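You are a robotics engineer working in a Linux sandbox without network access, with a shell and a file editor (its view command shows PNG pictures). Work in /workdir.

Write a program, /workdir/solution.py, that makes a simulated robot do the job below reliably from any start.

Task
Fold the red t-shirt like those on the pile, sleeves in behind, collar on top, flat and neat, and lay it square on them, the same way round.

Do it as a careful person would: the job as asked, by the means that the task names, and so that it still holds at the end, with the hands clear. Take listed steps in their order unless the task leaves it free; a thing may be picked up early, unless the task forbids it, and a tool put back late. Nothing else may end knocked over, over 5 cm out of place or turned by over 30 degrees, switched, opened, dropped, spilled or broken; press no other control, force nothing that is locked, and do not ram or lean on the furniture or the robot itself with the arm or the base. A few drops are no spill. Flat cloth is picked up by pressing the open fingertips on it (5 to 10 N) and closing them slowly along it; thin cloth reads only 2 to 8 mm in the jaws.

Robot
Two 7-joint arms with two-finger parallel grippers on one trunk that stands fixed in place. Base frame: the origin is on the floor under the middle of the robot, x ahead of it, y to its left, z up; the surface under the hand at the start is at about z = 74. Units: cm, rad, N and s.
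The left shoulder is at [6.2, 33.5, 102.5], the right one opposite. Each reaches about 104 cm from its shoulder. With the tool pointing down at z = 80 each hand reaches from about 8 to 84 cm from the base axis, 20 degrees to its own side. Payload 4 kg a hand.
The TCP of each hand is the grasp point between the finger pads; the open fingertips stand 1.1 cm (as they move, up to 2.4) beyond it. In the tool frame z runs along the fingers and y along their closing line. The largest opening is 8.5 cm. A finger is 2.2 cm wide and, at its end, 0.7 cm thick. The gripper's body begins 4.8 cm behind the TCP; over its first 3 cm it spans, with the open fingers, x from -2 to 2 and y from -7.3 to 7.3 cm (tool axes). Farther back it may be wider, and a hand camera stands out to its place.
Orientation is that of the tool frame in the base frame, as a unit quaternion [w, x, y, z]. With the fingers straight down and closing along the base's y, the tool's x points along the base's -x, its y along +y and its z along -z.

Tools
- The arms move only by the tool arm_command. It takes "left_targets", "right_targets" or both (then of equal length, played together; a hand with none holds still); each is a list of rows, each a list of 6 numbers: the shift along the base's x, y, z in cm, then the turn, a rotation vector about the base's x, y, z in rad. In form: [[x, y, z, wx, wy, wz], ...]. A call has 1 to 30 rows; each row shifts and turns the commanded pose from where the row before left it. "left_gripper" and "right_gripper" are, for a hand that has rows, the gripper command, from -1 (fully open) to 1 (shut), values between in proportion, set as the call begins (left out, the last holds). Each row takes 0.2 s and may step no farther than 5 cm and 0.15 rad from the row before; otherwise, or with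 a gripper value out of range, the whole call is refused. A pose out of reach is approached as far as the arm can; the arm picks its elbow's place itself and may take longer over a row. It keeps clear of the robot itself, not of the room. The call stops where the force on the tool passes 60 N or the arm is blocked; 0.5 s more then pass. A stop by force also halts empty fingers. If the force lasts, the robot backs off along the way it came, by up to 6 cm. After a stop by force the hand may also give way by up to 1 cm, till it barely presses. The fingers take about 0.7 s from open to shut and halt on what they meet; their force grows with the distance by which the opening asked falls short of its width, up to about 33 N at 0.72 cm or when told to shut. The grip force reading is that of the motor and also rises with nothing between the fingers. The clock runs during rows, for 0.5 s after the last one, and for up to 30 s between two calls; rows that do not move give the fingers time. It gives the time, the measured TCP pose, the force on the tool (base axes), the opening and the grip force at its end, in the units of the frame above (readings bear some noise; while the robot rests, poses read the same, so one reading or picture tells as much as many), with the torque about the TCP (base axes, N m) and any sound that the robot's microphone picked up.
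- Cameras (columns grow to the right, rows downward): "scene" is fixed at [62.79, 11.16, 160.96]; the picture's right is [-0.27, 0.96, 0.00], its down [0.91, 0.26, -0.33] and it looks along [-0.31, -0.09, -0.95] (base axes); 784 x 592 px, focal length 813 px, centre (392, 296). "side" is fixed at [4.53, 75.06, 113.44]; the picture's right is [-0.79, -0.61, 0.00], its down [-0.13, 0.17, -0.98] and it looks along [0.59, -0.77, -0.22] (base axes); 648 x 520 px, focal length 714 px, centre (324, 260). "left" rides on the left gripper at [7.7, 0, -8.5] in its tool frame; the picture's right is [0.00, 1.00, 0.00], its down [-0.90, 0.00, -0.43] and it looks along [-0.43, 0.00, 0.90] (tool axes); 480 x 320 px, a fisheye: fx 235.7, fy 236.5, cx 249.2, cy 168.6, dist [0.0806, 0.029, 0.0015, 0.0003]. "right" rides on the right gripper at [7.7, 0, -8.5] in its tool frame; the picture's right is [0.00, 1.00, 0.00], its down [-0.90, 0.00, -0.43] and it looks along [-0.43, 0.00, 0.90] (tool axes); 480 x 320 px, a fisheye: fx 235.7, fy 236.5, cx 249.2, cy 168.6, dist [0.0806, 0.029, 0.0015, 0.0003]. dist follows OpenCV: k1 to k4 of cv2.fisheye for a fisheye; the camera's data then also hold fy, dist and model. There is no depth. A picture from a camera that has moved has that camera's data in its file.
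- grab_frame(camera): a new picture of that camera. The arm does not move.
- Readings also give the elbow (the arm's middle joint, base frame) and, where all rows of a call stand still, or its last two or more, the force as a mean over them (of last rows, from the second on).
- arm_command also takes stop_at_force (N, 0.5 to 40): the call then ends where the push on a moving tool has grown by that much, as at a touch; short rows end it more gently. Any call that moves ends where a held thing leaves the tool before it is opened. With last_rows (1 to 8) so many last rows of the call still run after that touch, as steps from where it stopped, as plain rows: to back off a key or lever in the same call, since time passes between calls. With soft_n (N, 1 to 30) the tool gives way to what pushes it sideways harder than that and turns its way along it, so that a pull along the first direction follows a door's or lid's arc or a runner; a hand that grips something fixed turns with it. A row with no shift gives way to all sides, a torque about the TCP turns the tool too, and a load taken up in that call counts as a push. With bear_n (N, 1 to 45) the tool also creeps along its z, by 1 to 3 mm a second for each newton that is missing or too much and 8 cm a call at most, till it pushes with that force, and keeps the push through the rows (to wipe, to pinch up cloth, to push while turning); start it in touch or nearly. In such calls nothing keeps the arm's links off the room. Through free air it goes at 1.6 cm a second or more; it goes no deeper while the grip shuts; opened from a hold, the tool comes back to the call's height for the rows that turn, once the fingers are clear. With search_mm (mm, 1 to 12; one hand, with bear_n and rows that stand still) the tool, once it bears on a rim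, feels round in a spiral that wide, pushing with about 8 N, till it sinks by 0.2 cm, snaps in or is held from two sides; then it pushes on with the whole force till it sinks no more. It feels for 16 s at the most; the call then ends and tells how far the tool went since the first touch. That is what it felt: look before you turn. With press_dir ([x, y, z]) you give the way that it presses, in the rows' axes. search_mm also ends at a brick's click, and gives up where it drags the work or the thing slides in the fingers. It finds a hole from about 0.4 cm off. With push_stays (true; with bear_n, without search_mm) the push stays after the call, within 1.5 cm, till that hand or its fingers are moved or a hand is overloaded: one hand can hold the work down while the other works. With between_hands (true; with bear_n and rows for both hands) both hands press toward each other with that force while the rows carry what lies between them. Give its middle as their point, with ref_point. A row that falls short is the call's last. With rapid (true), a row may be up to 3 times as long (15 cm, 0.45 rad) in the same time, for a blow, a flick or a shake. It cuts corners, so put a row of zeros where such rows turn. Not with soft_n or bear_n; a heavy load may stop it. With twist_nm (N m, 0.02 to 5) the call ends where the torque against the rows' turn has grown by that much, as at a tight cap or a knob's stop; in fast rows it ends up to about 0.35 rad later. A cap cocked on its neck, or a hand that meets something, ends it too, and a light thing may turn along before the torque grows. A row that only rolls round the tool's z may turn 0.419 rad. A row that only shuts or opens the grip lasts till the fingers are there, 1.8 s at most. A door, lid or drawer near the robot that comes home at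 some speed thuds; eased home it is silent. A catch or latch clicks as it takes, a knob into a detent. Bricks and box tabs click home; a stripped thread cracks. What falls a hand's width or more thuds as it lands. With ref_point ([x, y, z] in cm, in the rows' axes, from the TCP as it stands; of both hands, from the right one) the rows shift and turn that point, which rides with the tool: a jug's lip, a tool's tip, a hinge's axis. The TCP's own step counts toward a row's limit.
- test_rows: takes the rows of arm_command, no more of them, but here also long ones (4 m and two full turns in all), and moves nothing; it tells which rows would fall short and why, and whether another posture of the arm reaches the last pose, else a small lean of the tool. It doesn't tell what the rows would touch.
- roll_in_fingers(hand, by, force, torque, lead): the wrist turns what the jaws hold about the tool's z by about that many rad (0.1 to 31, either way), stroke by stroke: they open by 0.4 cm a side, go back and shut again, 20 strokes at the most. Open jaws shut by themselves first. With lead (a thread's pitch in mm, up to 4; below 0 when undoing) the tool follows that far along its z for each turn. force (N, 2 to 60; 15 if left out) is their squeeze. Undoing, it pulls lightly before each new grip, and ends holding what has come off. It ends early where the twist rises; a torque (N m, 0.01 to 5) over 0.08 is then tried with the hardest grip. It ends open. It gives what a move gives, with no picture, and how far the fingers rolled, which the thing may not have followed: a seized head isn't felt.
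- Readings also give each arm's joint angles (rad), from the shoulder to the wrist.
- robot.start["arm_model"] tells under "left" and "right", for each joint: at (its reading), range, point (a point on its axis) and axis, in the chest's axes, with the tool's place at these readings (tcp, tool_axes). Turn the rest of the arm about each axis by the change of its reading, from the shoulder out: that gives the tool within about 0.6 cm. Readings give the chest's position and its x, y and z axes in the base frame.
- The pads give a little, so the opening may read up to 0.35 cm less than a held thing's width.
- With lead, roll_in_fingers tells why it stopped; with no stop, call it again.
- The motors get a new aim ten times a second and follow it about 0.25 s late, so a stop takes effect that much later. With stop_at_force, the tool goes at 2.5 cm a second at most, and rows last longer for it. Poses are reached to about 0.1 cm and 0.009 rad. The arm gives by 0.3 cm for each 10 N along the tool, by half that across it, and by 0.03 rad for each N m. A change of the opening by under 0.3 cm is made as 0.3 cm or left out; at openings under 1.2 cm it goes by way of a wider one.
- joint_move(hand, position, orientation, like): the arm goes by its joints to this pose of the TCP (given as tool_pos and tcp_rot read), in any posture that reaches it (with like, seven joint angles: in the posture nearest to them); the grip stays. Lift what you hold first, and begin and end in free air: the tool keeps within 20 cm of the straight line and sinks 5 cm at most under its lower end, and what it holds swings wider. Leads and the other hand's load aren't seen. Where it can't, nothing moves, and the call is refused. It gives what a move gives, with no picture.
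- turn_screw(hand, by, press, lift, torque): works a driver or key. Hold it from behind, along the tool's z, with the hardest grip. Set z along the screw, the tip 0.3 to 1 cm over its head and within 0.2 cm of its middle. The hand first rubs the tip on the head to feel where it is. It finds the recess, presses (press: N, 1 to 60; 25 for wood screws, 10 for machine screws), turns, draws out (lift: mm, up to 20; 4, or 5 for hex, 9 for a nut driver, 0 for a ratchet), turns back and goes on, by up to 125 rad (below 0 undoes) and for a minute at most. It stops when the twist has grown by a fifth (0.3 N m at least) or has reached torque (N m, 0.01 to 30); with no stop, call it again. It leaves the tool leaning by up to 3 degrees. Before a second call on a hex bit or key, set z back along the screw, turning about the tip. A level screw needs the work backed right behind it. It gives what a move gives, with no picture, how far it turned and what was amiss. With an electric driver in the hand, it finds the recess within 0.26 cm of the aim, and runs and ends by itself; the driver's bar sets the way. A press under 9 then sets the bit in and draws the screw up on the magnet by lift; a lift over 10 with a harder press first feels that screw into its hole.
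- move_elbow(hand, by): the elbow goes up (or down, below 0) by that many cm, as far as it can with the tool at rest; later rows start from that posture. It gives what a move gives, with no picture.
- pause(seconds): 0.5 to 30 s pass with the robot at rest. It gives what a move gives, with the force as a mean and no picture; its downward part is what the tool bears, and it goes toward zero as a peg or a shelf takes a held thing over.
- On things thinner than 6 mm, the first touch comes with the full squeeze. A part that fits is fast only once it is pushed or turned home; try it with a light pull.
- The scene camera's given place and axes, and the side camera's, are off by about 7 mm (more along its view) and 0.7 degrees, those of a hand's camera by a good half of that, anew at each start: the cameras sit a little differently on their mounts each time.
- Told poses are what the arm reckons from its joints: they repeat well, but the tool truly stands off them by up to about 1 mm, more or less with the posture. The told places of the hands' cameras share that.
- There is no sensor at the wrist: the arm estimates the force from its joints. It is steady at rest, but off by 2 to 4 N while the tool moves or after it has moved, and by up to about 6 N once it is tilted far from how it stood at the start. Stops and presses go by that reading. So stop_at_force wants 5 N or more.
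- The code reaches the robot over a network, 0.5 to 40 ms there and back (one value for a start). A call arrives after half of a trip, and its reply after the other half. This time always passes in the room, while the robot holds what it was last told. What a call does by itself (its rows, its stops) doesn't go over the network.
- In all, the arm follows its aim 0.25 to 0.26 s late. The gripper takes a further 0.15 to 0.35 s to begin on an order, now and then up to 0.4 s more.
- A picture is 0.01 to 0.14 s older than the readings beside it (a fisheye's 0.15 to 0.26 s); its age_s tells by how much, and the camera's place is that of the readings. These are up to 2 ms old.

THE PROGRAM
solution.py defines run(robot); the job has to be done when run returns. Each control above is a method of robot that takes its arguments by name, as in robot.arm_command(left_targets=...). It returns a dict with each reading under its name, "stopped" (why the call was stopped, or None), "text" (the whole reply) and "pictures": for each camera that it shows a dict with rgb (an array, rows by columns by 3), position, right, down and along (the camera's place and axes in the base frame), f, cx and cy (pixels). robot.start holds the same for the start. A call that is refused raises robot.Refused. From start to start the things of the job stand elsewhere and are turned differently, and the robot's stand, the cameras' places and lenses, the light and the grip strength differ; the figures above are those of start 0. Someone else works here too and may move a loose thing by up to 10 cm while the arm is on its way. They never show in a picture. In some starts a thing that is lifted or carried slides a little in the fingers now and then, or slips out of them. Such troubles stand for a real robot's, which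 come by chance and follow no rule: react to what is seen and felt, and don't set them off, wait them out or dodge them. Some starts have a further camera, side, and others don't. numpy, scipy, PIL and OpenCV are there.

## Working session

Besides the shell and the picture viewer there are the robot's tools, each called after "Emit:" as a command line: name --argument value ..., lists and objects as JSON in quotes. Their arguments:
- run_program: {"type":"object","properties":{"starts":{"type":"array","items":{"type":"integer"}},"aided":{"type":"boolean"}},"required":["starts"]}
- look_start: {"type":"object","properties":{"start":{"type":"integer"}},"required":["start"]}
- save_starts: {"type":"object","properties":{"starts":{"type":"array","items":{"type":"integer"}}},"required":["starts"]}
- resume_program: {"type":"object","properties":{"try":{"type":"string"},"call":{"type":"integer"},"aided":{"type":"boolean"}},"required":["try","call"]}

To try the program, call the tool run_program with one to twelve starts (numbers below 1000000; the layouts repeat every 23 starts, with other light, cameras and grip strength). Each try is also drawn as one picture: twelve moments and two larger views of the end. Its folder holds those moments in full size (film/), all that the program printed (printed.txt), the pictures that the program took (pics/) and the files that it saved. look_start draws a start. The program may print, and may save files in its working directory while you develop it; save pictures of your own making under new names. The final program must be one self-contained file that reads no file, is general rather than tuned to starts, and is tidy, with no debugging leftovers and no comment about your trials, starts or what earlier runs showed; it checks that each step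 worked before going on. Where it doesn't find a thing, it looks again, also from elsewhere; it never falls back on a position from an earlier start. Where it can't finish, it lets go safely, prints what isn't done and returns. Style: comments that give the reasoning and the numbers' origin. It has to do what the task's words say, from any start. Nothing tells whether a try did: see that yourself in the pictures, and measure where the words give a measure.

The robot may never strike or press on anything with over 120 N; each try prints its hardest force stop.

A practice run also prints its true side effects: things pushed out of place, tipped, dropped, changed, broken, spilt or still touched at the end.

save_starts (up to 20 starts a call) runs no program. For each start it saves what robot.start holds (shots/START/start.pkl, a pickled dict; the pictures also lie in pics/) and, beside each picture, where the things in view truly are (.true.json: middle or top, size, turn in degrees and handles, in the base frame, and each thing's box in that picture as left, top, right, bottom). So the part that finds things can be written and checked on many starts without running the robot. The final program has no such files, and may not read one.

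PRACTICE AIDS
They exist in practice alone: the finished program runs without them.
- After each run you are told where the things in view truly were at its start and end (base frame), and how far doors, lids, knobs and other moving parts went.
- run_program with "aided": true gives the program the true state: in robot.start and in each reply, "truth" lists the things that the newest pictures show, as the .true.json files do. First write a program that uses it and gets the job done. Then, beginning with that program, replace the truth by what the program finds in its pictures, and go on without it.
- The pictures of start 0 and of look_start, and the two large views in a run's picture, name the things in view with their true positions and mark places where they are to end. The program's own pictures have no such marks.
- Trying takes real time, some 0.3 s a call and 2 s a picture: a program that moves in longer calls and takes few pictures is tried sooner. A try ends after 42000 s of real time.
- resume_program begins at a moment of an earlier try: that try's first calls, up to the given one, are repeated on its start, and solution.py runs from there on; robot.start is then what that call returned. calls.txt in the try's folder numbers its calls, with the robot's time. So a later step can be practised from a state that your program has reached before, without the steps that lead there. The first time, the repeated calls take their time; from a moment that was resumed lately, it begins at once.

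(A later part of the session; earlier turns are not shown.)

```bash
cd /workdir; cat w/b_vision.py
```

```text
# ---------------------------------------------------------------- seeing

CAMERA_AXES = ("right", "down", "along")


def resample(shot, points):
    """A fisheye picture's colours at these points, and how well it sees each (0: not at all)."""
    rays = (points - shot["position"]).astype(np.float32)
    x, y, z = (rays @ np.float32(shot[axis]) for axis in CAMERA_AXES)
    off_axis = np.hypot(x, y) + 1e-6
    theta = np.arctan2(off_axis, z)
    scale = theta * np.polyval(np.r_[shot["dist"][::-1], 1].astype(np.float32), theta ** 2) / off_axis
    col = np.float32(shot["cx"] + shot["f"] * scale * x)
    row = np.float32(shot["cy"] + shot["fy"] * scale * y)
    rgb = cv2.remap(np.ascontiguousarray(shot["rgb"][..., :3]), col, row, cv2.INTER_LINEAR)
    # The hand's own fingers fill the picture from 25 rows under its centre on.
    border = np.minimum(np.minimum(col, shot["rgb"].shape[1] - 1 - col), np.minimum(row, shot["cy"] + 22 - row))
    distance = length(rays)
    weight = np.clip(border / 12, 0, 1) * (rays[..., 2] / distance) ** 4 * (30 / distance) ** 2
    for centre, radius in shot["balls"]:
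        to_ball = np.float32(centre - shot["position"])
        nearest = np.clip(rays @ to_ball / distance, 0, distance)
        weight[to_ball @ to_ball - 2 * nearest * (rays @ to_ball) / distance + nearest ** 2 < radius ** 2] = 0
    return rgb, weight


def chroma(rgb):
    """log(R/G) and log(G/B): these stay the same in light and shade."""
    return -np.diff(np.log(np.float32(rgb) + 4), axis=-1)


def redness(rgb):
    """1 for the shirt, 0 for all else. log(RB/G^2) is about 0.6 for red and 0 or less for wood."""
    tint = chroma(rgb)
    return np.clip((np.minimum(tint[..., 0] - tint[..., 1], tint[..., 0] - 0.2) - 0.1) / 0.3, 0, 1)


def disc(radius):
    return cv2.getStructuringElement(cv2.MORPH_ELLIPSE, (2 * int(radius) + 1,) * 2)


def remounted(shot, error):
    """The picture's data with the camera shifted (cm) and turned (rad) along its own axes."""
    axes = np.array([shot[name] for name in CAMERA_AXES])
    turned = Rotation.from_rotvec(error[3:] @ axes).apply(axes)
    return dict(shot, position=shot["position"] + error[:3] @ axes, **dict(zip(CAMERA_AXES, turned)))


def mount_errors(shots, points, bare, cell):
    """The error of each hand camera's mount: that which makes the grain of the bare table fall
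    on the same places in all pictures. Least squares, from coarse to fine."""
    expected = np.tile([0.4, 0.4, 0.4, 0.006, 0.006, 0.006], 2)     # 4 mm and 0.35 degrees
    errors = np.zeros(12)
    for blur in np.array([0.8, 0.8, 0.8, 0.5, 0.5, 0.5, 0.3, 0.3, 0.3]) / cell:
        grains, weights, slopes = [], [], []
        for shot in shots:
            own = slice(0, 6) if shot["hand"] == LEFT else slice(6, 12)
            shot = remounted(shot, errors[own])
            rgb, weight = resample(shot, points)
            light, valid = np.log(rgb.sum(-1, dtype=np.float32) + 30), np.float32(bare & (weight > 0))
            fine, coarse = (cv2.GaussianBlur(light * valid, (0, 0), s) / (cv2.GaussianBlur(valid, (0, 0), s) + 1e-6)
                            for s in (blur, 2 * blur))
            grain, weight = fine - coarse, np.sqrt(weight) * cv2.erode(valid, disc(3 * blur))
            # How the grain at each point changes if the ray to it shifts or turns with the camera.
            rays, (dx, dy) = (points - shot["position"])[::2, ::2], np.array(np.gradient(grain, cell))[:, ::2, ::2]
            change = np.dstack([-dx, -dy, (dx * rays[..., 0] + dy * rays[..., 1]) / rays[..., 2]])
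            axes = np.array([shot[name] for name in CAMERA_AXES])
            slope = np.zeros(dx.shape + (12,))
            slope[..., own] = np.dstack([change @ axes.T, np.cross(rays, change) @ axes.T])
            grains.append(grain[::2, ::2, None]), weights.append(weight[::2, ::2, None]), slopes.append(slope)
        weights = np.array(weights)
        both = np.concatenate([slopes, grains], -1)
        both -= (both * weights).sum(0) / (weights.sum(0) + 1e-9)
        # Shadows and glints differ between the pictures, and count less.
        rows = (both * np.sqrt(weights / (1 + (both[..., 12:] / 0.01) ** 2)))[weights[..., 0] > 0] / 0.05
        normal = rows.T @ rows
        errors -= np.linalg.solve(normal[:12, :12] + np.diag(expected ** -2.0), normal[:12, 12] + errors / expected ** 2)
    return {LEFT: errors[:6], RIGHT: errors[6:]}


class TopView:
    """Several pictures thrown onto the level z and merged, as if seen from straight above."""

    def __init__(self, shots, centre, half, z, cell=0.2):
        self.cell, self.z, self.origin = cell, z, np.asarray(centre[:2], float) - half
        steps = np.arange(0, 2 * half, cell)
        self.xy = self.origin + lattice(steps, steps)
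        points = np.dstack([self.xy, np.full(self.xy.shape[:2], z)])
        self.layers = [resample(shot, points) for shot in shots]
        self.weight = sum(weight for _, weight in self.layers)

    def merged(self, score):
        return sum(score(rgb) * weight for rgb, weight in self.layers) / (self.weight + 1e-9)

    def at(self, image, points):
        """The image's values at points of the base frame."""
        index = np.rint((np.asarray(points) - self.origin) / self.cell).astype(int)
        index = np.clip(index, 0, image.shape[0] - 1)
        return image[index[..., 0], index[..., 1]]

    def shape(self, mask, thinnest=0.4):
        """The largest patch of a mask, or None if there is none."""
        mask = cv2.morphologyEx(np.uint8(mask), cv2.MORPH_OPEN, disc(thinnest / self.cell))
        contours, _ = cv2.findContours(mask, cv2.RETR_EXTERNAL, cv2.CHAIN_APPROX_NONE)
        contour = max(contours, key=cv2.contourArea, default=None)
        if contour is None or cv2.contourArea(contour) * self.cell ** 2 < 40:
            return None
        return Shape(self, contour)

    def red(self):
        return self.shape(self.merged(redness) > 0.5)


class Shape:
    """A patch on a top view, with its outline running anticlockwise in steps of STEP."""

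    STEP = 0.5

    def __init__(self, view, contour):
        self.view = view
        self.mask = cv2.drawContours(np.zeros(view.weight.shape, np.uint8), [contour], 0, 1, -1)
        self.area = self.mask.sum() * view.cell ** 2
        self.middle = view.xy[self.mask > 0].mean(0)
        inner, outer = (cv2.distanceTransform(m, cv2.DIST_L2, 5) for m in (self.mask, 1 - self.mask))
        self.signed = (inner - outer - (self.mask - 0.5)) * view.cell
        points = view.origin + contour[:, 0, ::-1] * view.cell
        if cv2.contourArea(np.float32(points), True) < 0:
            points = points[::-1]
        points = sum(np.roll(points, k, 0) for k in range(-2, 3)) / 5
        self.outline = along_line(np.vstack([points, points[:1]]), self.STEP)

    def depth(self, points):
        """How far inside the outline the points lie (below 0: outside)."""
        return self.view.at(self.signed, points)

    def whole(self):
        """Whether the pictures show all round the patch."""
        unseen = np.pad(self.view.weight[1:-1, 1:-1] <= 0, 1, constant_values=True)
        return not (unseen & (self.signed > -1)).any()

    def edge(self, start, direction):
        """The point where a ray from inside leaves the patch."""
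        ray = start + np.arange(0, 60, 0.1)[:, None] * direction
        return ray[np.argmax(self.depth(ray) < 0)]

    def corners(self, least=0.8):
        """Indices of the outline's points where it turns by over `least` rad within 3.5 cm."""
        k = int(3.5 / self.STEP)
        turn = wrap(angle(np.roll(self.outline, -k, 0) - self.outline)
                    - angle(self.outline - np.roll(self.outline, k, 0)))
        around = np.max([np.roll(turn, shift) for shift in range(-k, k + 1)], 0)
        return np.flatnonzero((turn >= around) & (turn > least))

    def inside_of(self, tip, by):
        """The point `by` in from a tip, toward the middle of the cloth round it, and that direction."""
        near = tip + lattice(*[np.arange(-4, 4.1, 0.25)] * 2).reshape(-1, 2)
        near = near[(length(near - tip) < 4) & (self.depth(near) > 0)]
        inward = angle(near.mean(0) - tip)
        return tip + by * unit(inward), inward

    def fit(self, border, place, shift, turn):
        """The place, near the given one, that lays the border on the outline, and the mean misfit."""
        for _ in range(4):
            steps = np.linspace(-1, 1, 13)
            grid = np.stack(np.meshgrid(shift * steps, shift * steps, turn * steps), -1).reshape(-1, 3)
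            points = placed((place + grid)[:, None], border)
            # Beyond 2 cm a point belongs to some other edge, and must not pull.
            misfit = np.minimum(np.abs(self.depth(points)), 2).mean(1) + 1e-3 * length(grid[:, :2])
            place = place + grid[np.argmin(misfit)]
            shift, turn = shift / 3, turn / 3
        return place, misfit.min()


class Box:
    """A rectangle on the table: its place (middle and direction) and size."""

    def __init__(self, place, long, wide):
        self.place, self.long, self.wide = place, long, wide

    def distance(self, points):
        """How far points lie outside it (below 0: inside)."""
        beyond = np.abs(seen_from(self.place, points)) - (self.long / 2, self.wide / 2)
        return length(np.maximum(beyond, 0)) + np.minimum(beyond.max(-1), 0)


def find_table_and_pile(view, shirt):
    """The table top as a Box, and the patch on it that is neither wood nor red (or None)."""
    tint = np.dstack([view.merged(lambda rgb: chroma(rgb)[..., k]) for k in (0, 1)])
    wood = np.median(tint[(length(view.xy - shirt.middle) < 35) & (view.weight > 0)], axis=0)
    warmth = tint @ wood / (wood @ wood)
    light = view.merged(lambda rgb: np.log(rgb.sum(-1) + 30.0))
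    dyed = (length(tint - warmth[..., None].clip(0, 1) * wood) > 0.3) & (view.weight > 0)
    plain = (view.weight > 0) & (cv2.dilate(np.uint8(dyed), disc(3 / view.cell)) == 0)
    # Going out from the shirt in each direction, the table ends at the first long straight line
    # across which colour and brightness jump: by 0.4 or more, where planks and shadows give 0.25.
    out, across, turns = np.arange(4, 120, 0.5), np.arange(-30, 30.1, 2), np.radians(np.arange(360))
    edges = []
    for turn in turns:
        points = placed(np.r_[shirt.middle, turn], lattice(out, across))
        warm, bright, known = (view.at(image, points) for image in (warmth, light, plain))
        jump = (warm[:-4] - warm[4:] + np.abs(bright[:-4] - bright[4:])) * (known[:-4] & known[4:])
        line = np.percentile(jump, 40, axis=1)
        first = np.argmax(line >= min(0.35, 0.9 * line.max()))
        at = first + np.argmax(line[first:first + 5])
        edges.append((out[at + 2], np.minimum(jump[at], 1).mean()) if line[at] > 0.15 else (out[-1], 0))
    edges = np.array(edges).reshape(4, 90, 2)
    best = np.argmax(edges[..., 1].sum(0))
    ahead, left, behind, right = edges[:, best, 0]
    middle = placed(np.r_[shirt.middle, turns[best]], ((ahead - behind) / 2, (left - right) / 2))
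    table = Box(np.r_[middle, turns[best]], ahead + behind, left + right)
    other = (length(tint - wood) > 0.3) & (view.weight > 0) & (table.distance(view.xy) < -2) & (shirt.signed < -1)
    return table, view.shape(other & dyed, thinnest=4) or view.shape(other, thinnest=6)


def folded_outline(long, wide):
    """A folded shirt round its middle. The shoulders slope by 2 cm and the neck dips by 1.1."""
    u, v = long / 2, wide / 2
    half = [(-u, 0), (0.5 - u, v - 1.2), (2 - u, v - 0.6), (u - 2, v), (u - 1, 6.2), (u, 5.1), (u - 0.8, 2.8), (u - 1.1, 0)]
    return along_line(half + [(a, -b) for a, b in half[-2::-1]], 0.7)


class Folded(Box):
    """The box of a folded shirt, directed toward its collar."""

    def __init__(self, shape):
        self.shape, self.area = shape, shape.area
        square = np.radians(cv2.minAreaRect(np.float32(shape.outline))[2])
        fits = []
        for turn in square + np.arange(4) * np.pi / 2:
            place = np.r_[shape.middle, wrap(turn)]
            own = seen_from(place, shape.outline)
            place[:2] = placed(place, (own.min(0) + own.max(0)) / 2)
            size = np.ptp(own, axis=0)
            fits.append((*shape.fit(folded_outline(*size), place, 1.0, 0.1), size))
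        fits.sort(key=lambda fit: fit[1])
        self.place, self.misfit, (self.long, self.wide) = fits[0]
        self.sure = fits[1][1] / fits[0][1]


# The red shirt laid flat, measured in pictures of it.
SHIRT_LENGTH = 43.0     # hem to the collar's tips
SHIRT_WIDTH = 30.5


def find_hem(shirt, toward_collar=None):
    """The hem's left and right corner if it lies free: a straight edge of the shirt's width
    between two corners, with cloth behind it and none beside it. Otherwise None."""
    best, outline = (1.7, None), shirt.outline
    corners = shirt.corners(0.6)
    for i in corners:
        for j in corners:
            span = length(outline[j] - outline[i])
            count = (j - i) % len(outline)
            if not 23 < span < 34 or count * shirt.STEP > 1.25 * span:
                continue
            place = np.r_[outline[j], angle(outline[j] - outline[i]) + np.pi / 2]
            bow = np.abs(seen_from(place, np.roll(outline, -i, 0)[:count])[:, 0]).max()
            behind = shirt.depth(placed(place, lattice(np.arange(3, 14), np.linspace(3, span - 3, 12)))) > 0
            beside = shirt.depth(placed(place, lattice(np.arange(0, 7), [-6, -4, span + 4, span + 6]))) > 0
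            doubt = bow / 3 + 8 * (1 - behind.mean()) + 3 * beside.mean() + abs(span - SHIRT_WIDTH + 1) / 5
            if toward_collar is not None:
                doubt += 0.6 * abs(wrap(place[2] - toward_collar))
            if doubt < best[0]:
                best = (doubt, (outline[i], outline[j]))
    return best[1]


def seam_strength(view, curve, places):
    """For each place of a curve, how much darker the cloth is on it than 0.6 cm to either side."""
    brightness = cv2.GaussianBlur(view.merged(lambda rgb: np.log(rgb.sum(-1) + 12.0)), (0, 0), 0.15 / view.cell)
    normal = unit(angle(np.gradient(curve, axis=0)) + np.pi / 2)
    on, inner, outer = (view.at(brightness, placed(places[:, None], curve + k * normal)) for k in (0, -0.6, 0.6))
    return np.clip(np.minimum(inner, outer) - on, -0.04, 0.04).mean(1)


def find_neck(view, guess):
    """The front neckline's place (midway between the collar's tips) near a guess, and how
    clearly it stands out from the plain cloth, in standard deviations."""
    arc = np.linspace(-1.25, 1.25, 31)
    curve = np.stack([-5.6 * np.cos(arc), 5.7 * np.sin(arc)], -1)
    grid = np.stack(np.meshgrid(np.arange(-2.5, 2.6, 0.2), np.arange(-4, 4.1, 0.2), [0]), -1).reshape(-1, 3)
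    places = np.c_[placed(guess, grid[:, :2]), guess[2] + grid[:, 2]]
    strength = seam_strength(view, curve, places)
    spread = 1.5 * np.median(np.abs(strength - np.median(strength)))
    return places[np.argmax(strength)], (strength.max() - np.median(strength)) / spread
```

```bash
cd /workdir; cat w/c_plan.py; cat w/x_log.py; cat w/x_var.py w/x_b9.py w/build.sh
```

```text
# ---------------------------------------------------------------- planning
# A cost tells, for each of many places of the shirt, how awkward a step is: 0 is easy, 10 is hard.
# The shirt's place is its middle, directed from the collar to the hem.

TABLE_Z = 74.0          # as the task gives it; good enough for planning, and felt before any pinch
HALF = SHIRT_LENGTH / 2
CUFF_AT = -9.6          # the sleeves' ends are pinched this far along the shirt, near their tips
CUFF_SLANT = 0.3        # the sleeves' ends face this far from square, toward the hem
# The shirt is taken by its sides three times, and drawn that way: {distance: cost} for each time.
# A sleeve is tucked under by up to 5 cm, and unrolls as the shirt moves off it by twice that.
UNROLL = {4: 25, 8: 8, 11: 0.5, 13: 0, 15: 0.3, 18: 0.7, 21: 1.2}
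DRAWS = (UNROLL, UNROLL, {0: 0, 3: 1, 6: 1.3, 9: 1.6, 12: 1.9})
# Before it is folded in half it may be pulled nearer by its shoulders: {distance: cost}.
PULLS = {0: 0, 4: 0.6, 8: 0.8, 12: 1, 16: 1.2, 20: 1.5, 24: 1.9}

GRID_START, GRID_STEP, GRID_SIZE = np.array([30, -60, -1.5]), np.array([3, 3, 0.1]), (20, 43, 31)
GRID = GRID_START + GRID_STEP * np.indices(GRID_SIZE).reshape(3, -1).T


def tabled(costs):
    """A function that looks up costs given on GRID. They are blurred a little, since cloth lands
    about 1 cm and 0.04 rad off its aim."""
    table = ndimage.gaussian_filter(costs.reshape(GRID_SIZE), 0.4)
    return lambda places: ndimage.map_coordinates(table, ((places - GRID_START) / GRID_STEP).T, order=1, cval=1e4)


def shifted(places, u, v):
    return np.c_[placed(places, (u, v)), places[:, 2]]


def posture(hand, xy, height=0.0, inward=None, roll=0.0):
    """The cost of having the fingertips at the points xy, and points along the arm there.
    A hand that pinches along the direction `inward` may lean for reach only square to it."""
    tip = np.c_[xy, np.full(len(xy), TABLE_Z + height + 2.5)]
    way = unit(bearing(hand, xy) if inward is None else facing_out(hand, xy, inward + np.pi / 2))
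    aside = 0 if inward is None else roll * unit(inward)
    # The least lean that brings the wrist within reach, by the law of cosines.
    span = np.c_[xy - HAND_LENGTH * aside, tip[:, 2]] - SHOULDER[hand]
    out, down = (span[:, :2] * way).sum(1), -span[:, 2]
    cosine = (length(span) ** 2 + HAND_LENGTH ** 2 - FULL_STRETCH ** 2) / (2 * HAND_LENGTH * np.hypot(out, down))
    tilt = np.clip(np.arctan2(out, down) - np.arccos(np.clip(cosine, -1, 1)), 0, 1.3 if height else 1.0)
    lean = tilt[:, None] * way + aside
    joint = wrist(tip, lean)
    limb = np.concatenate([np.linspace(tip, joint, 5)[1:], np.linspace(joint, elbow(hand, joint), 5)[1:]])
    # Pinches are sure up to a lean of 0.3 rad; held cloth minds a lean less.
    cost = (np.maximum(tilt - (0.6 if height else 0.3), 0) / 0.25) ** 2
    cost += 3 * np.maximum(stretch(hand, tip, lean) - FULL_STRETCH, 0) ** 2 + (cramp(hand, tip, lean) / 5) ** 2
    return cost, np.float32(limb)


def strain(postures):
    """The cost of {hand: posture}. The arms are up to 15 cm thick, and must not cross."""
    (left_cost, left), (right_cost, right) = postures[LEFT], postures[RIGHT]
    gap = np.sqrt(np.min([np.einsum("ijk,ijk->ij", right - point, right - point).min(0) for point in left], 0))
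    crossed = np.all([bearing(hand, right[3]) > bearing(hand, left[3]) for hand in HANDS], 0)
    return left_cost + right_cost + (np.maximum(15 - gap, 0) / 1.5) ** 2 + 100 * crossed


def strain_at(points):
    """The cost of pinching at {hand: point}."""
    return strain({hand: posture(hand, point[None]) for hand, point in points.items()})[0]


def shared_out(points):
    """Gives one of two points to each hand."""
    return min((dict(zip(HANDS, order)) for order in (points, points[::-1])), key=strain_at)


def side_by_side(places, u, v, height=0.0, inward=None, roll=0.0):
    """The cost of the hands at (u, v) and (u, -v); `inward` is the left one's, from the axis."""
    return strain({hand: posture(hand, placed(places, (u, side * v)), height,
                                 None if inward is None else places[:, 2] + side * inward, roll)
                   for hand, side in SIDE.items()})


def one_side(places, at_cuff, cuff, corner, height=0.0):
    """The cost of the hands at a cuff and a hem corner that lie so far to the left of the axis."""
    inward = places[:, 2] - np.sign(cuff) * np.array([[np.pi / 2 + CUFF_SLANT], [np.pi / 2]])
    return strain({hand: posture(hand, placed(places, point), height, None if height else way)
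                   for hand, point, way in zip((at_cuff, OTHER[at_cuff]), ((CUFF_AT, cuff), (19.3, corner)), inward)})


def least(costs):
    return np.min(list(costs.values()), 0)


def cheapest(costs):
    return min(costs, key=lambda choice: costs[choice][0])


def mirrored(half):
    return half + [(u, -v) for u, v in half[::-1]]


class Planner:
    """Chooses where on the table to work, so that the later steps are in reach too."""

    def __init__(self, table, pile):
        self.table, self.pile = table, pile
        self.after_pull, self.after_draw = cache(self.after_pull), cache(self.after_draw)

    def crowding(self, places, points, slack=0):
        """The cost of having cloth at these points. It should lie 4 cm from the pile and the table's
        near edge, though `slack` less will do, and 11 cm (a hand) from edges where walls may stand."""

        def to_edges(spots):
            own = seen_from(self.table.place, spots)
            return np.hstack([(self.table.long / 2, self.table.wide / 2) - sign * own for sign in (1, -1)])

        near, cost = np.argmin(to_edges(np.zeros(2))), 0
        for point in points:
            spot = placed(places, point)
            edges = to_edges(spot)
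            lack = np.maximum(4 - np.minimum(edges[:, near], self.pile.distance(spot) - 1), 0)
            cost = cost + 0.2 * lack + (np.maximum(lack - slack, 0) / 1.5) ** 2
            cost = cost + (np.maximum(11 - np.delete(edges, near, 1).min(1), 0) / 2.5) ** 2
        return cost

    def best_place(self, cloth, steps):
        """The cheapest place for the outline `cloth`; `steps` gives the costs of working there."""
        outline = along_line(cloth + cloth[:1], 7)
        cost = 0.3 * np.abs(GRID[:, 2]) + self.crowding(GRID, np.vstack([outline, outline[::3] / 2, [(0, 0)]]), 2)
        return GRID[np.argmin(tabled(cost + steps(GRID))(GRID))]

    def side_costs(self, places, taken):
        """The cost of all that is left to do, for each way of taking the next side: (side, draw,
        hand at the cuff). `taken` lists the sides taken so far."""
        costs, cuff = {}, 23 if taken else 20
        for side, hand in product([-taken[-1]] if taken else [1, -1], HANDS):
            now = one_side(places, hand, side * cuff, side * 14.7)
            now += self.crowding(places, [(CUFF_AT, side * (cuff + 1.6)), (19.3, side * 16.3)], 2)
            for draw, price in DRAWS[len(taken)].items():
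                # In a draw the shirt also creeps 0.7 cm toward its hem.
                costs[side, draw, hand] = now + price + self.after_draw((*taken, side), hand)(shifted(places, 0.7, side * draw))
        return costs

    def after_draw(self, taken, hand):
        """The cost of all that follows the last of these draws. The sleeve in hand may pass over the pile."""
        side = taken[-1]
        cost = one_side(GRID, hand, side * 22, side * 14.7, 2) + self.crowding(GRID, [(CUFF_AT, side * 22)], 13)
        cost += self.crowding(GRID, [(u, side * 15) for u in (HALF, 9, -3)], 3) + self.crowding(GRID, [(-19, side * 9)], 6)
        if len(taken) > 1:
            cost += one_side(GRID, hand, -side * 4, side * 5.5, 2)
        return tabled(cost + least(self.side_costs(GRID, taken) if len(taken) < len(DRAWS) else self.half_costs(GRID)))

    def half_costs(self, places):
        """The cost of folding in half and lifting, for each pull."""
        now = side_by_side(places, -19, 7.5, 0, 0) + self.crowding(places, mirrored([(-21, 7.5)]), 2)
        return {pull: now + price + self.after_pull()(shifted(places, -pull, 0)) for pull, price in PULLS.items()}

    def after_pull(self):
        """The cost of all that follows the pull. The shoulders in hand may pass the table's edge."""
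        hands = side_by_side(GRID, -19, 7.5, 2) + side_by_side(GRID, 24, 7.5) + side_by_side(GRID, 19, 8, 0, -np.pi / 2, SIDE_ROLL)
        return tabled(hands + self.crowding(GRID, mirrored([(HALF + 7, 9), (19, 13), (0, 9)]), 1)
                      + self.crowding(GRID, mirrored([(-14, 9)]), 12))

# ======== development logging
import time, traceback, json
_log=open('log.txt','a'); _n=[0]; _truth={}; _t0=time.time()
def LOG(*a):
    _log.write(' '.join(str(np.round(x,2).tolist()) if isinstance(x,(np.ndarray,float,np.floating)) else str(x) for x in a)+'\n'); _log.flush()
def DRAW(name,view,shape=None,pts=(),lines=()):
    im=sum(rgb*w[...,None] for rgb,w in view.layers)/(view.weight[...,None]+1e-9)
    im=np.ascontiguousarray(np.uint8(im)[::-1,::-1,::-1]); n=im.shape[0]
    px=lambda p: tuple(int(round(v)) for v in (n-1-(np.asarray(p)[:2]-view.origin)/view.cell)[::-1])
    for sh in ([] if shape is None else shape if isinstance(shape,list) else [shape]):
        for p in sh.outline[::2]: cv2.circle(im,px(p),0,(0,255,255),-1)
    for p in pts: cv2.circle(im,px(p),3,(255,0,0),1)
    for l in lines:
        for p in l: cv2.circle(im,px(p),0,(255,255,255),-1)
    _n[0]+=1; cv2.imwrite('d%02d_%s.png'%(_n[0],name),im)
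def _wrap(cls,name,before=None,after=None):
    f=getattr(cls,name)
    def g(self,*a,**k):
        if before: before(self,*a,**k)
        r=f(self,*a,**k)
        if after: after(self,r,*a,**k)
        return r
    setattr(cls,name,g)
def _red():
    t=_truth.get('red'); return '' if not t else 'TRUTH c%s n%s open %s top %s'%(t['own_corners'],t['neck'],t['lies_open'],t['top_z'])
def SCENE(s,name):
    for cam in ('scene','side'):
        if cam in s.arms.robot.start['pictures']:
            im=s.arms.robot.grab_frame(camera=cam)['pictures'][cam]['rgb']; _n[0]+=1; cv2.imwrite('d%02d_%s_%s.jpg'%(_n[0],name,cam),np.ascontiguousarray(im[...,2::-1]))
_stage=['']; SOFT=()
def HOOK(s,n,m):
    r=s.arms.robot.r
    if n in type(r).__dict__: getattr(r,n)(m,s)
def _begin(m):
    def f(s,*a,**k):
        _stage[0]=m; LOG('##',m,'t',s.arms.reading['time'],'real',round(time.time()-_t0)); HOOK(s,'on_begin',m)
    return f
for _m in ('survey','shake_out','draw_out','lay_by_corners','lay_by_hem','turn_over','take_side','fold_in_half','lay_on_pile','check_result','put_down'):
    _wrap(Job,_m,before=_begin(_m),after=(lambda m:lambda s,r,*a,**k:HOOK(s,'on_end',m))(_m))
_wrap(Job,'survey',after=lambda s,r:(DRAW('survey',s.shirt.view,[s.shirt],[r]),LOG('table',s.table.place,s.table.long,s.table.wide)))
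_wrap(Job,'feel_height',after=lambda s,r,*a:LOG('height',r,a[0]))
_wrap(Job,'calibrate',after=lambda s,r,*a:LOG('mount',*[s.arms.mount[h]*[1,1,1,57,57,57] for h in HANDS]))
def _pile(s,r,*a):
    p=s.pile; t=_truth.get('teal'); DRAW('pile',p.shape.view,p.shape,lines=[placed(p.place,folded_outline(p.long,p.wide))])
    LOG('pile',p.place,p.long,p.wide,'misfit',p.misfit,'sure',p.sure,*(('err',seen_from(np.r_[t['centre'][:2],np.radians(t['yaw']+90)],p.place[:2]),np.degrees(wrap(p.place[2]-np.radians(t['yaw']+90)))) if t else ()))
_wrap(Job,'look_at_pile',after=_pile)
_wrap(Job,'look_at_shirt',after=lambda s,r,*a,**k:(DRAW('shirt_'+_stage[0],r.view,r),LOG('shirt area',r.area,_red())))
_wrap(Planner,'best_place',after=lambda s,r,c,f:LOG('place',r,'cost',s.crowding(r[None],along_line(c+c[:1],7),2)[0],f(r[None])[0]))
_wrap(Job,'pinch',before=lambda s,g,*a,**k:(DRAW('pinch_'+_stage[0],s.shirt.view,s.shirt,[p for p,_ in g.values()]),LOG('pinch',*[x for h,(p,a) in g.items() for x in (h,p,a)])),
      after=lambda s,r,g,*a,**k:LOG('   got',*[(s.arms.opening(h),s.arms.reading[h+'_gripper_force'],np.round(length(s.arms.aim[h][4:]),2).item()) for h in g]))
def _locate(s,r):
    own=seen_from(s.place,s.shirt.outline)
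    LOG('   = place',s.place,'misfit',r,'ends',np.array([own[:,0].min(),own[:,0].max()]),'wide',np.array([own[:,1].max(),own[:,1].min()]),'edges',*[np.array([s.edge_at(u,k) for u in (19,10,0,-5,-10,-16)]).round(1) for k in (1,-1)],_red())
    if _stage[0]!='lay_by_hem': SCENE(s,_stage[0])
_wrap(Job,'locate',after=_locate)
_wrap(Job,'neckline',after=lambda s,r:LOG('   = front',r))
def _packet(s,r):
    p=s.packet.place; edge=lambda u,k:length(s.shirt.edge(placed(p,(u,0)),unit(p[2]+k*np.pi/2))-placed(p,(u,0)))
    LOG('   = packet',p,'size',s.packet.long,s.packet.wide,'misfit',s.shirt.fit(folded_outline(s.packet.long,s.packet.wide),p,.3,.02)[1],'edges',*[np.array([edge(u,k) for u in (7,3,0,-7)]).round(1) for k in (1,-1)],_red())
    if _stage[0]!='check_result': SCENE(s,'packet')
_wrap(Job,'check_folded',after=lambda s,r,*a:_packet(s,r))
_wrap(Job,'lead',after=lambda s,r,*a:_stage[0] in ('lay_on_pile','take_side','fold_in_half') and (LOG('   led',_red()),SCENE(s,'led_'+_stage[0])))
def _result(s,r):
    own=seen_from(s.pile.place,s.shirt.outline); LOG('   = result lo',own.min(0),'hi',own.max(0),'pile',np.array([s.pile.long,s.pile.wide])/2,'area',s.shirt.area,_red())
    LOG(json.dumps(_truth)); DRAW('result',s.shirt.view,s.shirt,lines=[placed(s.pile.place,folded_outline(s.pile.long,s.pile.wide))]); SCENE(s,'result')
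_wrap(Job,'check_result',after=_result)
_fh=find_hem
def find_hem(*a):
    r=_fh(*a); LOG('hem',None if r is None else np.array(r)); return r
_ch=cheapest
def cheapest(c):
    r=_ch(c); LOG('choice',r,c[r][0]); return r
_rq=require
def require(ok,why):
    if not ok and why in SOFT: LOG('SOFT',why)
    else: _rq(ok,why)
_init=Mishap.__init__
Mishap.__init__=lambda s,*a:(LOG('MISHAP',*a),_init(s,*a))[1]
class _Late(BaseException): pass
class _Spy:
    def __init__(s,robot): s.r=robot; s.start=robot.start; s.Refused=robot.Refused; s.t=robot.start['time']; s.see(robot.start)
    def see(s,r):
        for t in r.get('truth',[]) or []:
            for k in ('red','teal','grey'):
                if k+' t-shirt' in t['name']: _truth[k]=t
    def grab_frame(s,**a):
        r=s.r.grab_frame(**a); s.see(r); return r
    def __getattr__(s,n): return getattr(s.r,n)
    def joint_move(s,**a):
        r=s.r.joint_move(**a); h=a['hand']; LOG('joint_move',r['time'],r['stopped'],r[h+'_tool_pos'],r[h+'_joint angles']); s.t=r['time']; return r
    def move_elbow(s,**a):
        r=s.r.move_elbow(**a); h=a['hand']; LOG('move_elbow',h,r['time'],r['stopped'],r[h+'_tool_pos'],r[h+'_elbow'],r[h+'_joint angles']); s.t=r['time']; return r
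    def arm_command(s,**a):
        if time.time()>DEADLINE: raise _Late()
        t=time.time(); r=s.r.arm_command(**a); hs=[h for h in HANDS if h+'_targets' in a]
        LOG(f"  t={r['time']} dt={r['time']-s.t:.1f} rows={len(a[hs[0]+'_targets'])} real={time.time()-t:.0f}",r['stopped'] or '',*[f"{h[0].upper()} {r[h+'_tool_pos']} F{r[h+'_force']} w={r[h+'_gripper_width']} g={r[h+'_gripper_force']} J{np.round(r[h+'_joint angles'],1).tolist()} E{np.round(r[h+'_elbow']).astype(int).tolist()}".replace(', ',',') for h in hs])
        s.t=r['time']
        for l in r['text'].split('\n'):
            if l and not any(l.startswith(x) for x in ('time','left_','right_','chest','left joints','right joints')): LOG('      !',l)
        if 'out of reach' in r['text']: LOG('      !!',r['text'].replace('\n',' | '))
        return r
_run=run
def run(robot):
    try:
        spy=_Spy(robot); main(spy)
    except _Late: LOG('LATE'); print('LATE')
    except Exception: LOG(traceback.format_exc()); print(traceback.format_exc()[-400:])
    LOG('END real',round(time.time()-_t0))
def main(robot): _run(robot)

_HEAP={0:53.6,1:65.7,2:62.7,3:51.0,4:65.4,5:59.5,6:56.3,7:62.1,8:49.0,9:63.3,10:41.0,11:56.4,12:52.0,13:67.9,14:57.7,15:59.9,16:48.8,17:60.9,18:62.3,19:63.6,20:66.2,21:52.0,22:68.4}
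_PILE={0:(58.7,-20.1),1:(66.9,-8),2:(67.1,-50),3:(47.5,-30.7),4:(57.3,-22.4),5:(51.6,-26.6),6:(48.2,-31.2),7:(61.3,-37.2),8:(47.2,-29.7),9:(53.1,-34.7),10:(53,-47.5),11:(60.3,-34.7),12:(56.6,-53.2),13:(48.9,-61.2),14:(65.1,-16.2),15:(43.6,-25.9),16:(54.8,-57.4),17:(52.3,-29.2),18:(58.9,-37.6),19:(68.7,-0.6),20:(58.5,-35.3),21:(45.1,-38.9),22:(76.6,-31.4)}
def _layout(job):
    return min(_PILE,key=lambda k:np.hypot(*(np.array(_PILE[k])-job.pile.place[:2]))+abs(_HEAP[k]-job.shirt.middle[0])/4)
def _vary(job,r):
    k=_layout(job); v=VARIANTS.get(k,{}); globals().update(v); LOG('layout',k,v)
_wrap(Job,'get_bearings',after=_vary)
SOFT=("the shirt lies askew","a side fold is not straight","the folded shirt is not square","the folded shirt is not of the pile's size","the shirt does not lie square on the pile","the pile is not covered")
ATTEMPTS=1
VARIANTS={}
FORCE='check_result'; _att=[0]; ATTEMPTS=2
_wrap(Job,'attempt',before=lambda s:(_att.__setitem__(0,_att[0]+1),LOG('#### attempt',_att[0])))
def _force(name,cond=lambda s:True):
    def f(s,r,*a,**k):
        if FORCE==name and _att[0]==1 and cond(s): raise Mishap('forced')
    return f
_wrap(Job,'check_result',after=_force('check_result'))
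_wrap(Job,'take_side',after=_force('fold1',lambda s:len(s.taken)==2))
_wrap(Job,'check_packet',after=_force('packet'))
def _stop(s,r,*a):
    if FORCE=='check_result' and _att[0]==2: raise _Late()
_wrap(Job,'lay_flat',after=_stop)
_B=dict(SIDE_OPENING=4.6,SCOOP=0.6); _C=dict(SIDE_OPENING=4.2,SCOOP=0.8); _S=dict(HALF_SCOOP=0.8,HALF_OPENING=3.6)
VARIANTS={19:{**_B,**_S},2:_B,14:{**_B,**_S},11:dict(_B,FORCE='fold1'),13:_C,4:dict(_C,CUFF_ARC=0.55),0:{**_C,**_S},10:dict(_C,**_S,FORCE='packet'),22:_S,9:dict(_S,CUFF_ARC=0.55)}
#!/bin/bash
# build.sh minutes extra-files...
m=$1; shift
cd /workdir/w; cat a_motion.py b_vision.py c_plan.py c_job.py x_log.py "$@" > /workdir/solution.py
echo "DEADLINE=$(( $(date +%s) + m*60 ))" >> /workdir/solution.py
```

```bash
cd /workdir/runs; for s in 69 70 71 73 78 79; do echo "=========== $s"; grep -E '^####|^layout|   = (packet|result|front)|SOFT|MISHAP|^END|^## (shake|turn)' 020_start$s/log.txt | grep -v 'force' | sed -e 's/TRUTH c\[.*\] n/TRUTH n/' | cut -c1-260; done
```

```text
=========== 69
#### attempt 1
layout 0 {'SIDE_OPENING': 4.2, 'SCOOP': 0.8, 'HALF_SCOOP': 0.8, 'HALF_OPENING': 3.6}
MISHAP the shirt shows no free corner
#### attempt 2
## shake_out t 98.5 real 1721
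   = front 3.25
END real 4409
=========== 70
#### attempt 1
layout 1 {}
   = front 2.37
   = packet [61.29, 22.74, 0.77] size 22.7 18.26 misfit 0.21 edges [8.7, 8.9, 9.1, 8.9] [8.6, 9.3, 8.9, 8.5] TRUTH n[68.8, 29.8, 74.2] open 0.28 top 77.6
   = packet [66.67, -8.4, 0.26] size 22.9 18.86 misfit 0.2 edges [8.9, 9.4, 9.4, 9.4] [9.6, 9.3, 9.6, 9.1] TRUTH n[76.9, -5.6, 78.3] open 0.29 top 81.8
   = result lo [-11.54, -9.9] hi [11.45, 8.96] pile [10.94, 9.0] area 405.32 TRUTH n[76.9, -5.6, 78.3] open 0.29 top 81.8
#### attempt 2
## shake_out t 295.1 real 4607
MISHAP the hem did not come free
END real 6600
=========== 71
#### attempt 1
layout 2 {'SIDE_OPENING': 4.6, 'SCOOP': 0.6}
   = front 2.93
   = packet [64.03, 5.32, 0.73] size 23.09 20.45 misfit 0.31 edges [10.1, 10.5, 10.0, 9.5] [7.3, 10.2, 10.0, 9.4] TRUTH n[71.5, 13.4, 74.2] open 0.3 top 77.9
SOFT the folded shirt is not square
   = packet [66.75, -50.15, -0.49] size 22.64 21.04 misfit 0.54 edges [9.9, 10.3, 10.3, 9.8] [8.5, 10.2, 10.2, 7.8] TRUTH n[75.8, -54.4, 78.3] open 0.27 top 83.0
   = result lo [-11.94, -10.57] hi [11.37, 10.39] pile [10.96, 9.0] area 396.48 TRUTH n[75.8, -54.4, 78.3] open 0.27 top 83.0
#### attempt 2
## shake_out t 298.9 real 4635
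MISHAP the shirt does not lie flat
END real 7782
=========== 73
#### attempt 1
layout 4 {'SIDE_OPENING': 4.2, 'SCOOP': 0.8, 'CUFF_ARC': 0.55}
   = front 2.83
   = packet [67.92, 16.23, 0.85] size 23.05 19.64 misfit 0.24 edges [9.4, 9.4, 9.5, 9.7] [8.9, 10.0, 9.8, 9.7] TRUTH n[74.3, 24.2, 74.2] open 0.3 top 77.3
   = packet [56.95, -21.73, 0.26] size 22.82 20.14 misfit 0.27 edges [10.0, 9.4, 9.3, 10.1] [9.6, 9.6, 10.2, 9.8] TRUTH n[66.8, -18.7, 78.3] open 0.29 top 81.9
   = result lo [-11.15, -9.25] hi [11.67, 10.88] pile [10.9, 9.04] area 416.36 TRUTH n[66.8, -18.7, 78.3] open 0.29 top 81.9
#### attempt 2
## shake_out t 288.3 real 4595
MISHAP the hem did not come free
END real 6558
=========== 78
#### attempt 1
layout 9 {'HALF_SCOOP': 0.8, 'HALF_OPENING': 3.6, 'CUFF_ARC': 0.55}
   = front 2.51
   = packet [67.71, 8.04, 0.78] size 21.89 18.61 misfit 0.28 edges [9.3, 9.3, 9.2, 9.4] [9.3, 9.3, 9.2, 8.8] TRUTH n[73.2, 16.7, 74.5] open 0.27 top 77.6
   = packet [53.36, -34.08, -0.22] size 21.61 19.58 misfit 0.28 edges [9.5, 9.4, 9.6, 9.3] [9.2, 9.9, 9.8, 9.7] TRUTH n[63.5, -34.6, 78.3] open 0.27 top 81.8
   = result lo [-10.37, -9.4] hi [11.21, 9.93] pile [10.76, 8.88] area 390.12 TRUTH n[63.5, -34.6, 78.3] open 0.27 top 81.8
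#### attempt 2
## shake_out t 290.8 real 4653
MISHAP the shirt does not lie flat
END real 8521
=========== 79
#### attempt 1
layout 10 {'SIDE_OPENING': 4.2, 'SCOOP': 0.8, 'HALF_SCOOP': 0.8, 'HALF_OPENING': 3.6, 'FORCE': 'packet'}
   = front 2.8
   = packet [65.61, 8.83, 0.63] size 21.51 19.61 misfit 0.25 edges [9.4, 9.8, 9.8, 9.5] [9.6, 9.9, 10.1, 9.7] TRUTH n[74.0, 14.8, 75.4] open 0.29 top 78.1
#### attempt 2
## shake_out t 245.5 real 4064
   = front 3.09
SOFT the folded shirt is not square
SOFT the folded shirt is not of the pile's size
   = packet [64.24, 3.6, 0.62] size 19.05 26.46 misfit 0.68 edges [13.1, 13.1, 13.0, 11.9] [7.8, 13.0, 12.2, 8.9] TRUTH n[69.5, -0.6, 78.0] open 0.29 top 79.5
SOFT the folded shirt is not square
SOFT the folded shirt is not of the pile's size
   = packet [50.66, -44.27, 0.67] size 20.2 24.18 misfit 0.86 edges [9.3, 10.2, 11.3, 11.8] [11.7, 12.1, 12.0, 1.9] TRUTH n[50.0, -34.3, 76.3] open 0.28 top 81.6
SOFT the shirt does not lie square on the pile
SOFT the pile is not covered
   = result lo [-10.85, -8.09] hi [9.82, 15.76] pile [10.89, 9.05] area 375.04 TRUTH n[50.0, -34.3, 76.3] open 0.28 top 81.6
END real 7541
```

```bash
cd /workdir/runs; for s in 80 82 83 85 88 91; do echo "=========== $s"; grep -E '^####|^layout|   = (packet|result|front)|SOFT|MISHAP|^END|^## (shake|turn)' 020_start$s/log.txt | grep -v 'force' | sed -e 's/TRUTH c\[.*\] n/TRUTH n/' | cut -c1-260; done; ls 020_start70
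```

```text
=========== 80
#### attempt 1
layout 11 {'SIDE_OPENING': 4.6, 'SCOOP': 0.6, 'FORCE': 'fold1'}
   = front 3.52
#### attempt 2
## shake_out t 204.2 real 3283
MISHAP the hem did not come free
END real 5419
=========== 82
#### attempt 1
layout 13 {'SIDE_OPENING': 4.2, 'SCOOP': 0.8}
MISHAP out of reach
#### attempt 2
## shake_out t 164.8 real 2465
MISHAP out of reach
END real 4705
=========== 83
#### attempt 1
layout 14 {'SIDE_OPENING': 4.6, 'SCOOP': 0.6, 'HALF_SCOOP': 0.8, 'HALF_OPENING': 3.6}
   = front 4.11
   = packet [57.18, 19.05, 0.91] size 21.96 18.4 misfit 0.24 edges [9.0, 9.2, 9.2, 9.3] [9.3, 9.1, 9.2, 8.9] TRUTH n[61.9, 28.3, 74.6] open 0.28 top 78.1
   = packet [65.82, -16.58, -0.57] size 21.37 19.08 misfit 0.25 edges [9.3, 9.3, 9.2, 9.4] [9.4, 9.4, 9.9, 9.1] TRUTH n[75.3, -20.1, 78.4] open 0.27 top 82.2
   = result lo [-9.71, -9.67] hi [11.68, 9.44] pile [10.86, 8.96] area 379.6 TRUTH n[75.3, -20.1, 78.4] open 0.27 top 82.2
#### attempt 2
## shake_out t 293.9 real 4865
MISHAP stopped in row 4 (left hand): the held thing left the tool; the commanded pose is now the measured one
END real 5232
=========== 85
#### attempt 1
layout 16 {}
   = front 3.05
   = packet [65.95, 10.08, 0.68] size 22.14 19.79 misfit 0.22 edges [9.7, 10.0, 10.1, 9.7] [9.9, 9.9, 9.8, 9.4] TRUTH n[73.9, 15.9, 75.6] open 0.29 top 79.0
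   = packet [55.33, -57.23, 0.48] size 21.7 20.2 misfit 0.25 edges [8.8, 10.3, 9.7, 9.7] [9.8, 9.8, 10.0, 9.8] TRUTH n[64.9, -53.1, 78.3] open 0.29 top 81.9
   = result lo [-10.08, -10.21] hi [11.55, 9.87] pile [10.9, 8.99] area 405.68 TRUTH n[64.9, -53.1, 78.3] open 0.29 top 81.9
#### attempt 2
## shake_out t 282.5 real 4348
MISHAP the hem did not come free
END real 6321
=========== 88
#### attempt 1
layout 19 {'SIDE_OPENING': 4.6, 'SCOOP': 0.6, 'HALF_SCOOP': 0.8, 'HALF_OPENING': 3.6}
   = front 2.88
MISHAP out of reach
MISHAP out of reach
#### attempt 2
## shake_out t 184.3 real 2939
MISHAP out of reach
MISHAP out of reach
END real 2944
=========== 91
#### attempt 1
layout 22 {'HALF_SCOOP': 0.8, 'HALF_OPENING': 3.6}
   = front 3.01
   = packet [68.25, 9.59, 0.67] size 20.74 18.37 misfit 0.27 edges [9.2, 9.1, 9.1, 8.7] [8.6, 9.2, 9.3, 9.4] TRUTH n[75.4, 14.9, 77.3] open 0.26 top 79.3
   = packet [77.2, -31.53, 0.06] size 21.57 18.89 misfit 0.2 edges [9.5, 9.6, 9.4, 9.2] [9.4, 9.4, 9.6, 9.3] TRUTH n[87.2, -31.1, 78.5] open 0.27 top 81.6
   = result lo [-9.83, -9.65] hi [11.67, 9.4] pile [10.84, 8.98] area 384.8 TRUTH n[87.2, -31.1, 78.5] open 0.27 top 81.6
#### attempt 2
## shake_out t 282.0 real 4439
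   = front 9.16
## turn_over t 455.9 real 7098
MISHAP the shirt does not lie flat
END real 8637
calls.txt
d01_survey.png
d02_pile.png
d03_shirt_survey.png
d04_pinch_draw_out.png
d05_pinch_draw_out.png
d06_shirt_lay_by_corners.png
d07_pinch_lay_by_corners.png
d08_shirt_lay_by_corners.png
d09_pile.png
d10_pinch_lay_by_hem.png
d11_shirt_lay_by_hem.png
d12_shirt_lay_by_hem.png
d13_pinch_take_side.png
d14_led_take_side_scene.jpg
d15_led_take_side_side.jpg
d16_shirt_take_side.png
d17_take_side_scene.jpg
d18_take_side_side.jpg
d19_pinch_take_side.png
d20_led_take_side_scene.jpg
d21_led_take_side_side.jpg
d22_led_take_side_scene.jpg
d23_led_take_side_side.jpg
d24_shirt_take_side.png
d25_take_side_scene.jpg
d26_take_side_side.jpg
d27_pinch_take_side.png
d28_led_take_side_scene.jpg
d29_led_take_side_side.jpg
d30_shirt_take_side.png
d31_take_side_scene.jpg
d32_take_side_side.jpg
d33_pinch_fold_in_half.png
d34_led_fold_in_half_scene.jpg
d35_led_fold_in_half_side.jpg
d36_led_fold_in_half_scene.jpg
d37_led_fold_in_half_side.jpg
d38_pile.png
d39_shirt_fold_in_half.png
d40_packet_scene.jpg
d41_packet_side.jpg
d42_pinch_lay_on_pile.png
d43_led_lay_on_pile_scene.jpg
d44_led_lay_on_pile_side.jpg
d45_led_lay_on_pile_scene.jpg
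d46_led_lay_on_pile_side.jpg
d47_led_lay_on_pile_scene.jpg
d48_led_lay_on_pile_side.jpg
d49_result.png
d50_result_scene.jpg
d51_result_side.jpg
d52_shirt_shake_out.png
d53_pinch_draw_out.png
d54_shirt_draw_out.png
d55_pile.png
d56_pinch_draw_out.png
d57_pinch_draw_out.png
d58_shirt_lay_by_corners.png
d59_pinch_lay_by_corners.png
d60_shirt_lay_by_corners.png
d61_pinch_lay_by_corners.png
d62_shirt_lay_by_corners.png
film
film.png
log.txt
pics
printed.txt
solution.py
```

```bash
cd /workdir; cat w/sheet.py w/crop.py; F=""; for s in 70 71 73 78 83 85 91; do F="$F $(ls runs/020_start$s/d*_result.png | head -1)"; done; python3 w/sheet.py w/s.png 4 400 400 $F; F=""; for s in 70 71 73 78 83 85 91; do F="$F $(ls runs/020_start$s/d*_result_*.jpg )"; done; echo $F;  python3 w/crop.py w/s2.png 4 400 $F
```

```text
import sys,glob,cv2,numpy as np,os
# sheet.py out cols w h files...
out,cols,w,h=sys.argv[1],int(sys.argv[2]),int(sys.argv[3]),int(sys.argv[4])
ims=[]
for f in sys.argv[5:]:
    im=cv2.imread(f); k=min(w/im.shape[1],h/im.shape[0]); im=cv2.resize(im,None,fx=k,fy=k,interpolation=cv2.INTER_AREA if k<1 else cv2.INTER_CUBIC)
    o=np.zeros((h,w,3),np.uint8); o[:im.shape[0],:im.shape[1]]=im[:h,:w]
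    p=f.split('/'); cv2.putText(o,(p[1] if len(p)>2 else '')+' '+p[-1][:-4],(3,14),0,0.45,(0,255,255),1); ims.append(o)
while len(ims)%cols: ims.append(0*ims[0])
cv2.imwrite(out,np.vstack([np.hstack(ims[i:i+cols]) for i in range(0,len(ims),cols)]))
import sys,cv2,numpy as np
# crop.py out cols size files... : crops round the red area
out,cols,S=sys.argv[1],int(sys.argv[2]),int(sys.argv[3])
ims=[]
for f in sys.argv[4:]:
    im=cv2.imread(f); b,g,r=[im[...,i].astype(float)+4 for i in range(3)]
    m=((np.log(r*b/g/g)>0.3)&(np.log(r/g)>0.45)).astype(np.uint8); m=cv2.morphologyEx(m,cv2.MORPH_OPEN,np.ones((5,5),np.uint8))
    n,lab,st,_=cv2.connectedComponentsWithStats(m)
    if n>1:
        x,y,w,h,_=st[1+np.argmax(st[1:,4])]; s=int(max(w,h)*1.25)+10; cx,cy=x+w//2,y+h//2
        p=cv2.copyMakeBorder(im,s,s,s,s,0); im=p[cy+s-s//2:cy+s+s//2,cx+s-s//2:cx+s+s//2]
    o=cv2.resize(im,(S,S),interpolation=cv2.INTER_CUBIC)
    p=f.split('/'); cv2.putText(o,(p[1] if len(p)>2 else '').replace('_start','/')+' '+p[-1][:-4],(3,14),0,0.45,(0,255,255),1); ims.append(o)
while len(ims)%cols: ims.append(0*ims[0])
cv2.imwrite(out,np.vstack([np.hstack(ims[i:i+cols]) for i in range(0,len(ims),cols)]))
runs/020_start70/d50_result_scene.jpg runs/020_start70/d51_result_side.jpg runs/020_start71/d50_result_scene.jpg runs/020_start71/d51_result_side.jpg runs/020_start73/d50_result_scene.jpg runs/020_start73/d51_result_side.jpg runs/020_start78/d50_result_scene.jpg runs/020_start78/d51_result_side.jpg runs/020_start83/d50_result_scene.jpg runs/020_start83/d51_result_side.jpg runs/020_start85/d48_result_scene.jpg runs/020_start85/d49_result_side.jpg runs/020_start91/d50_result_scene.jpg runs/020_start91/d51_result_side.jpg
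```

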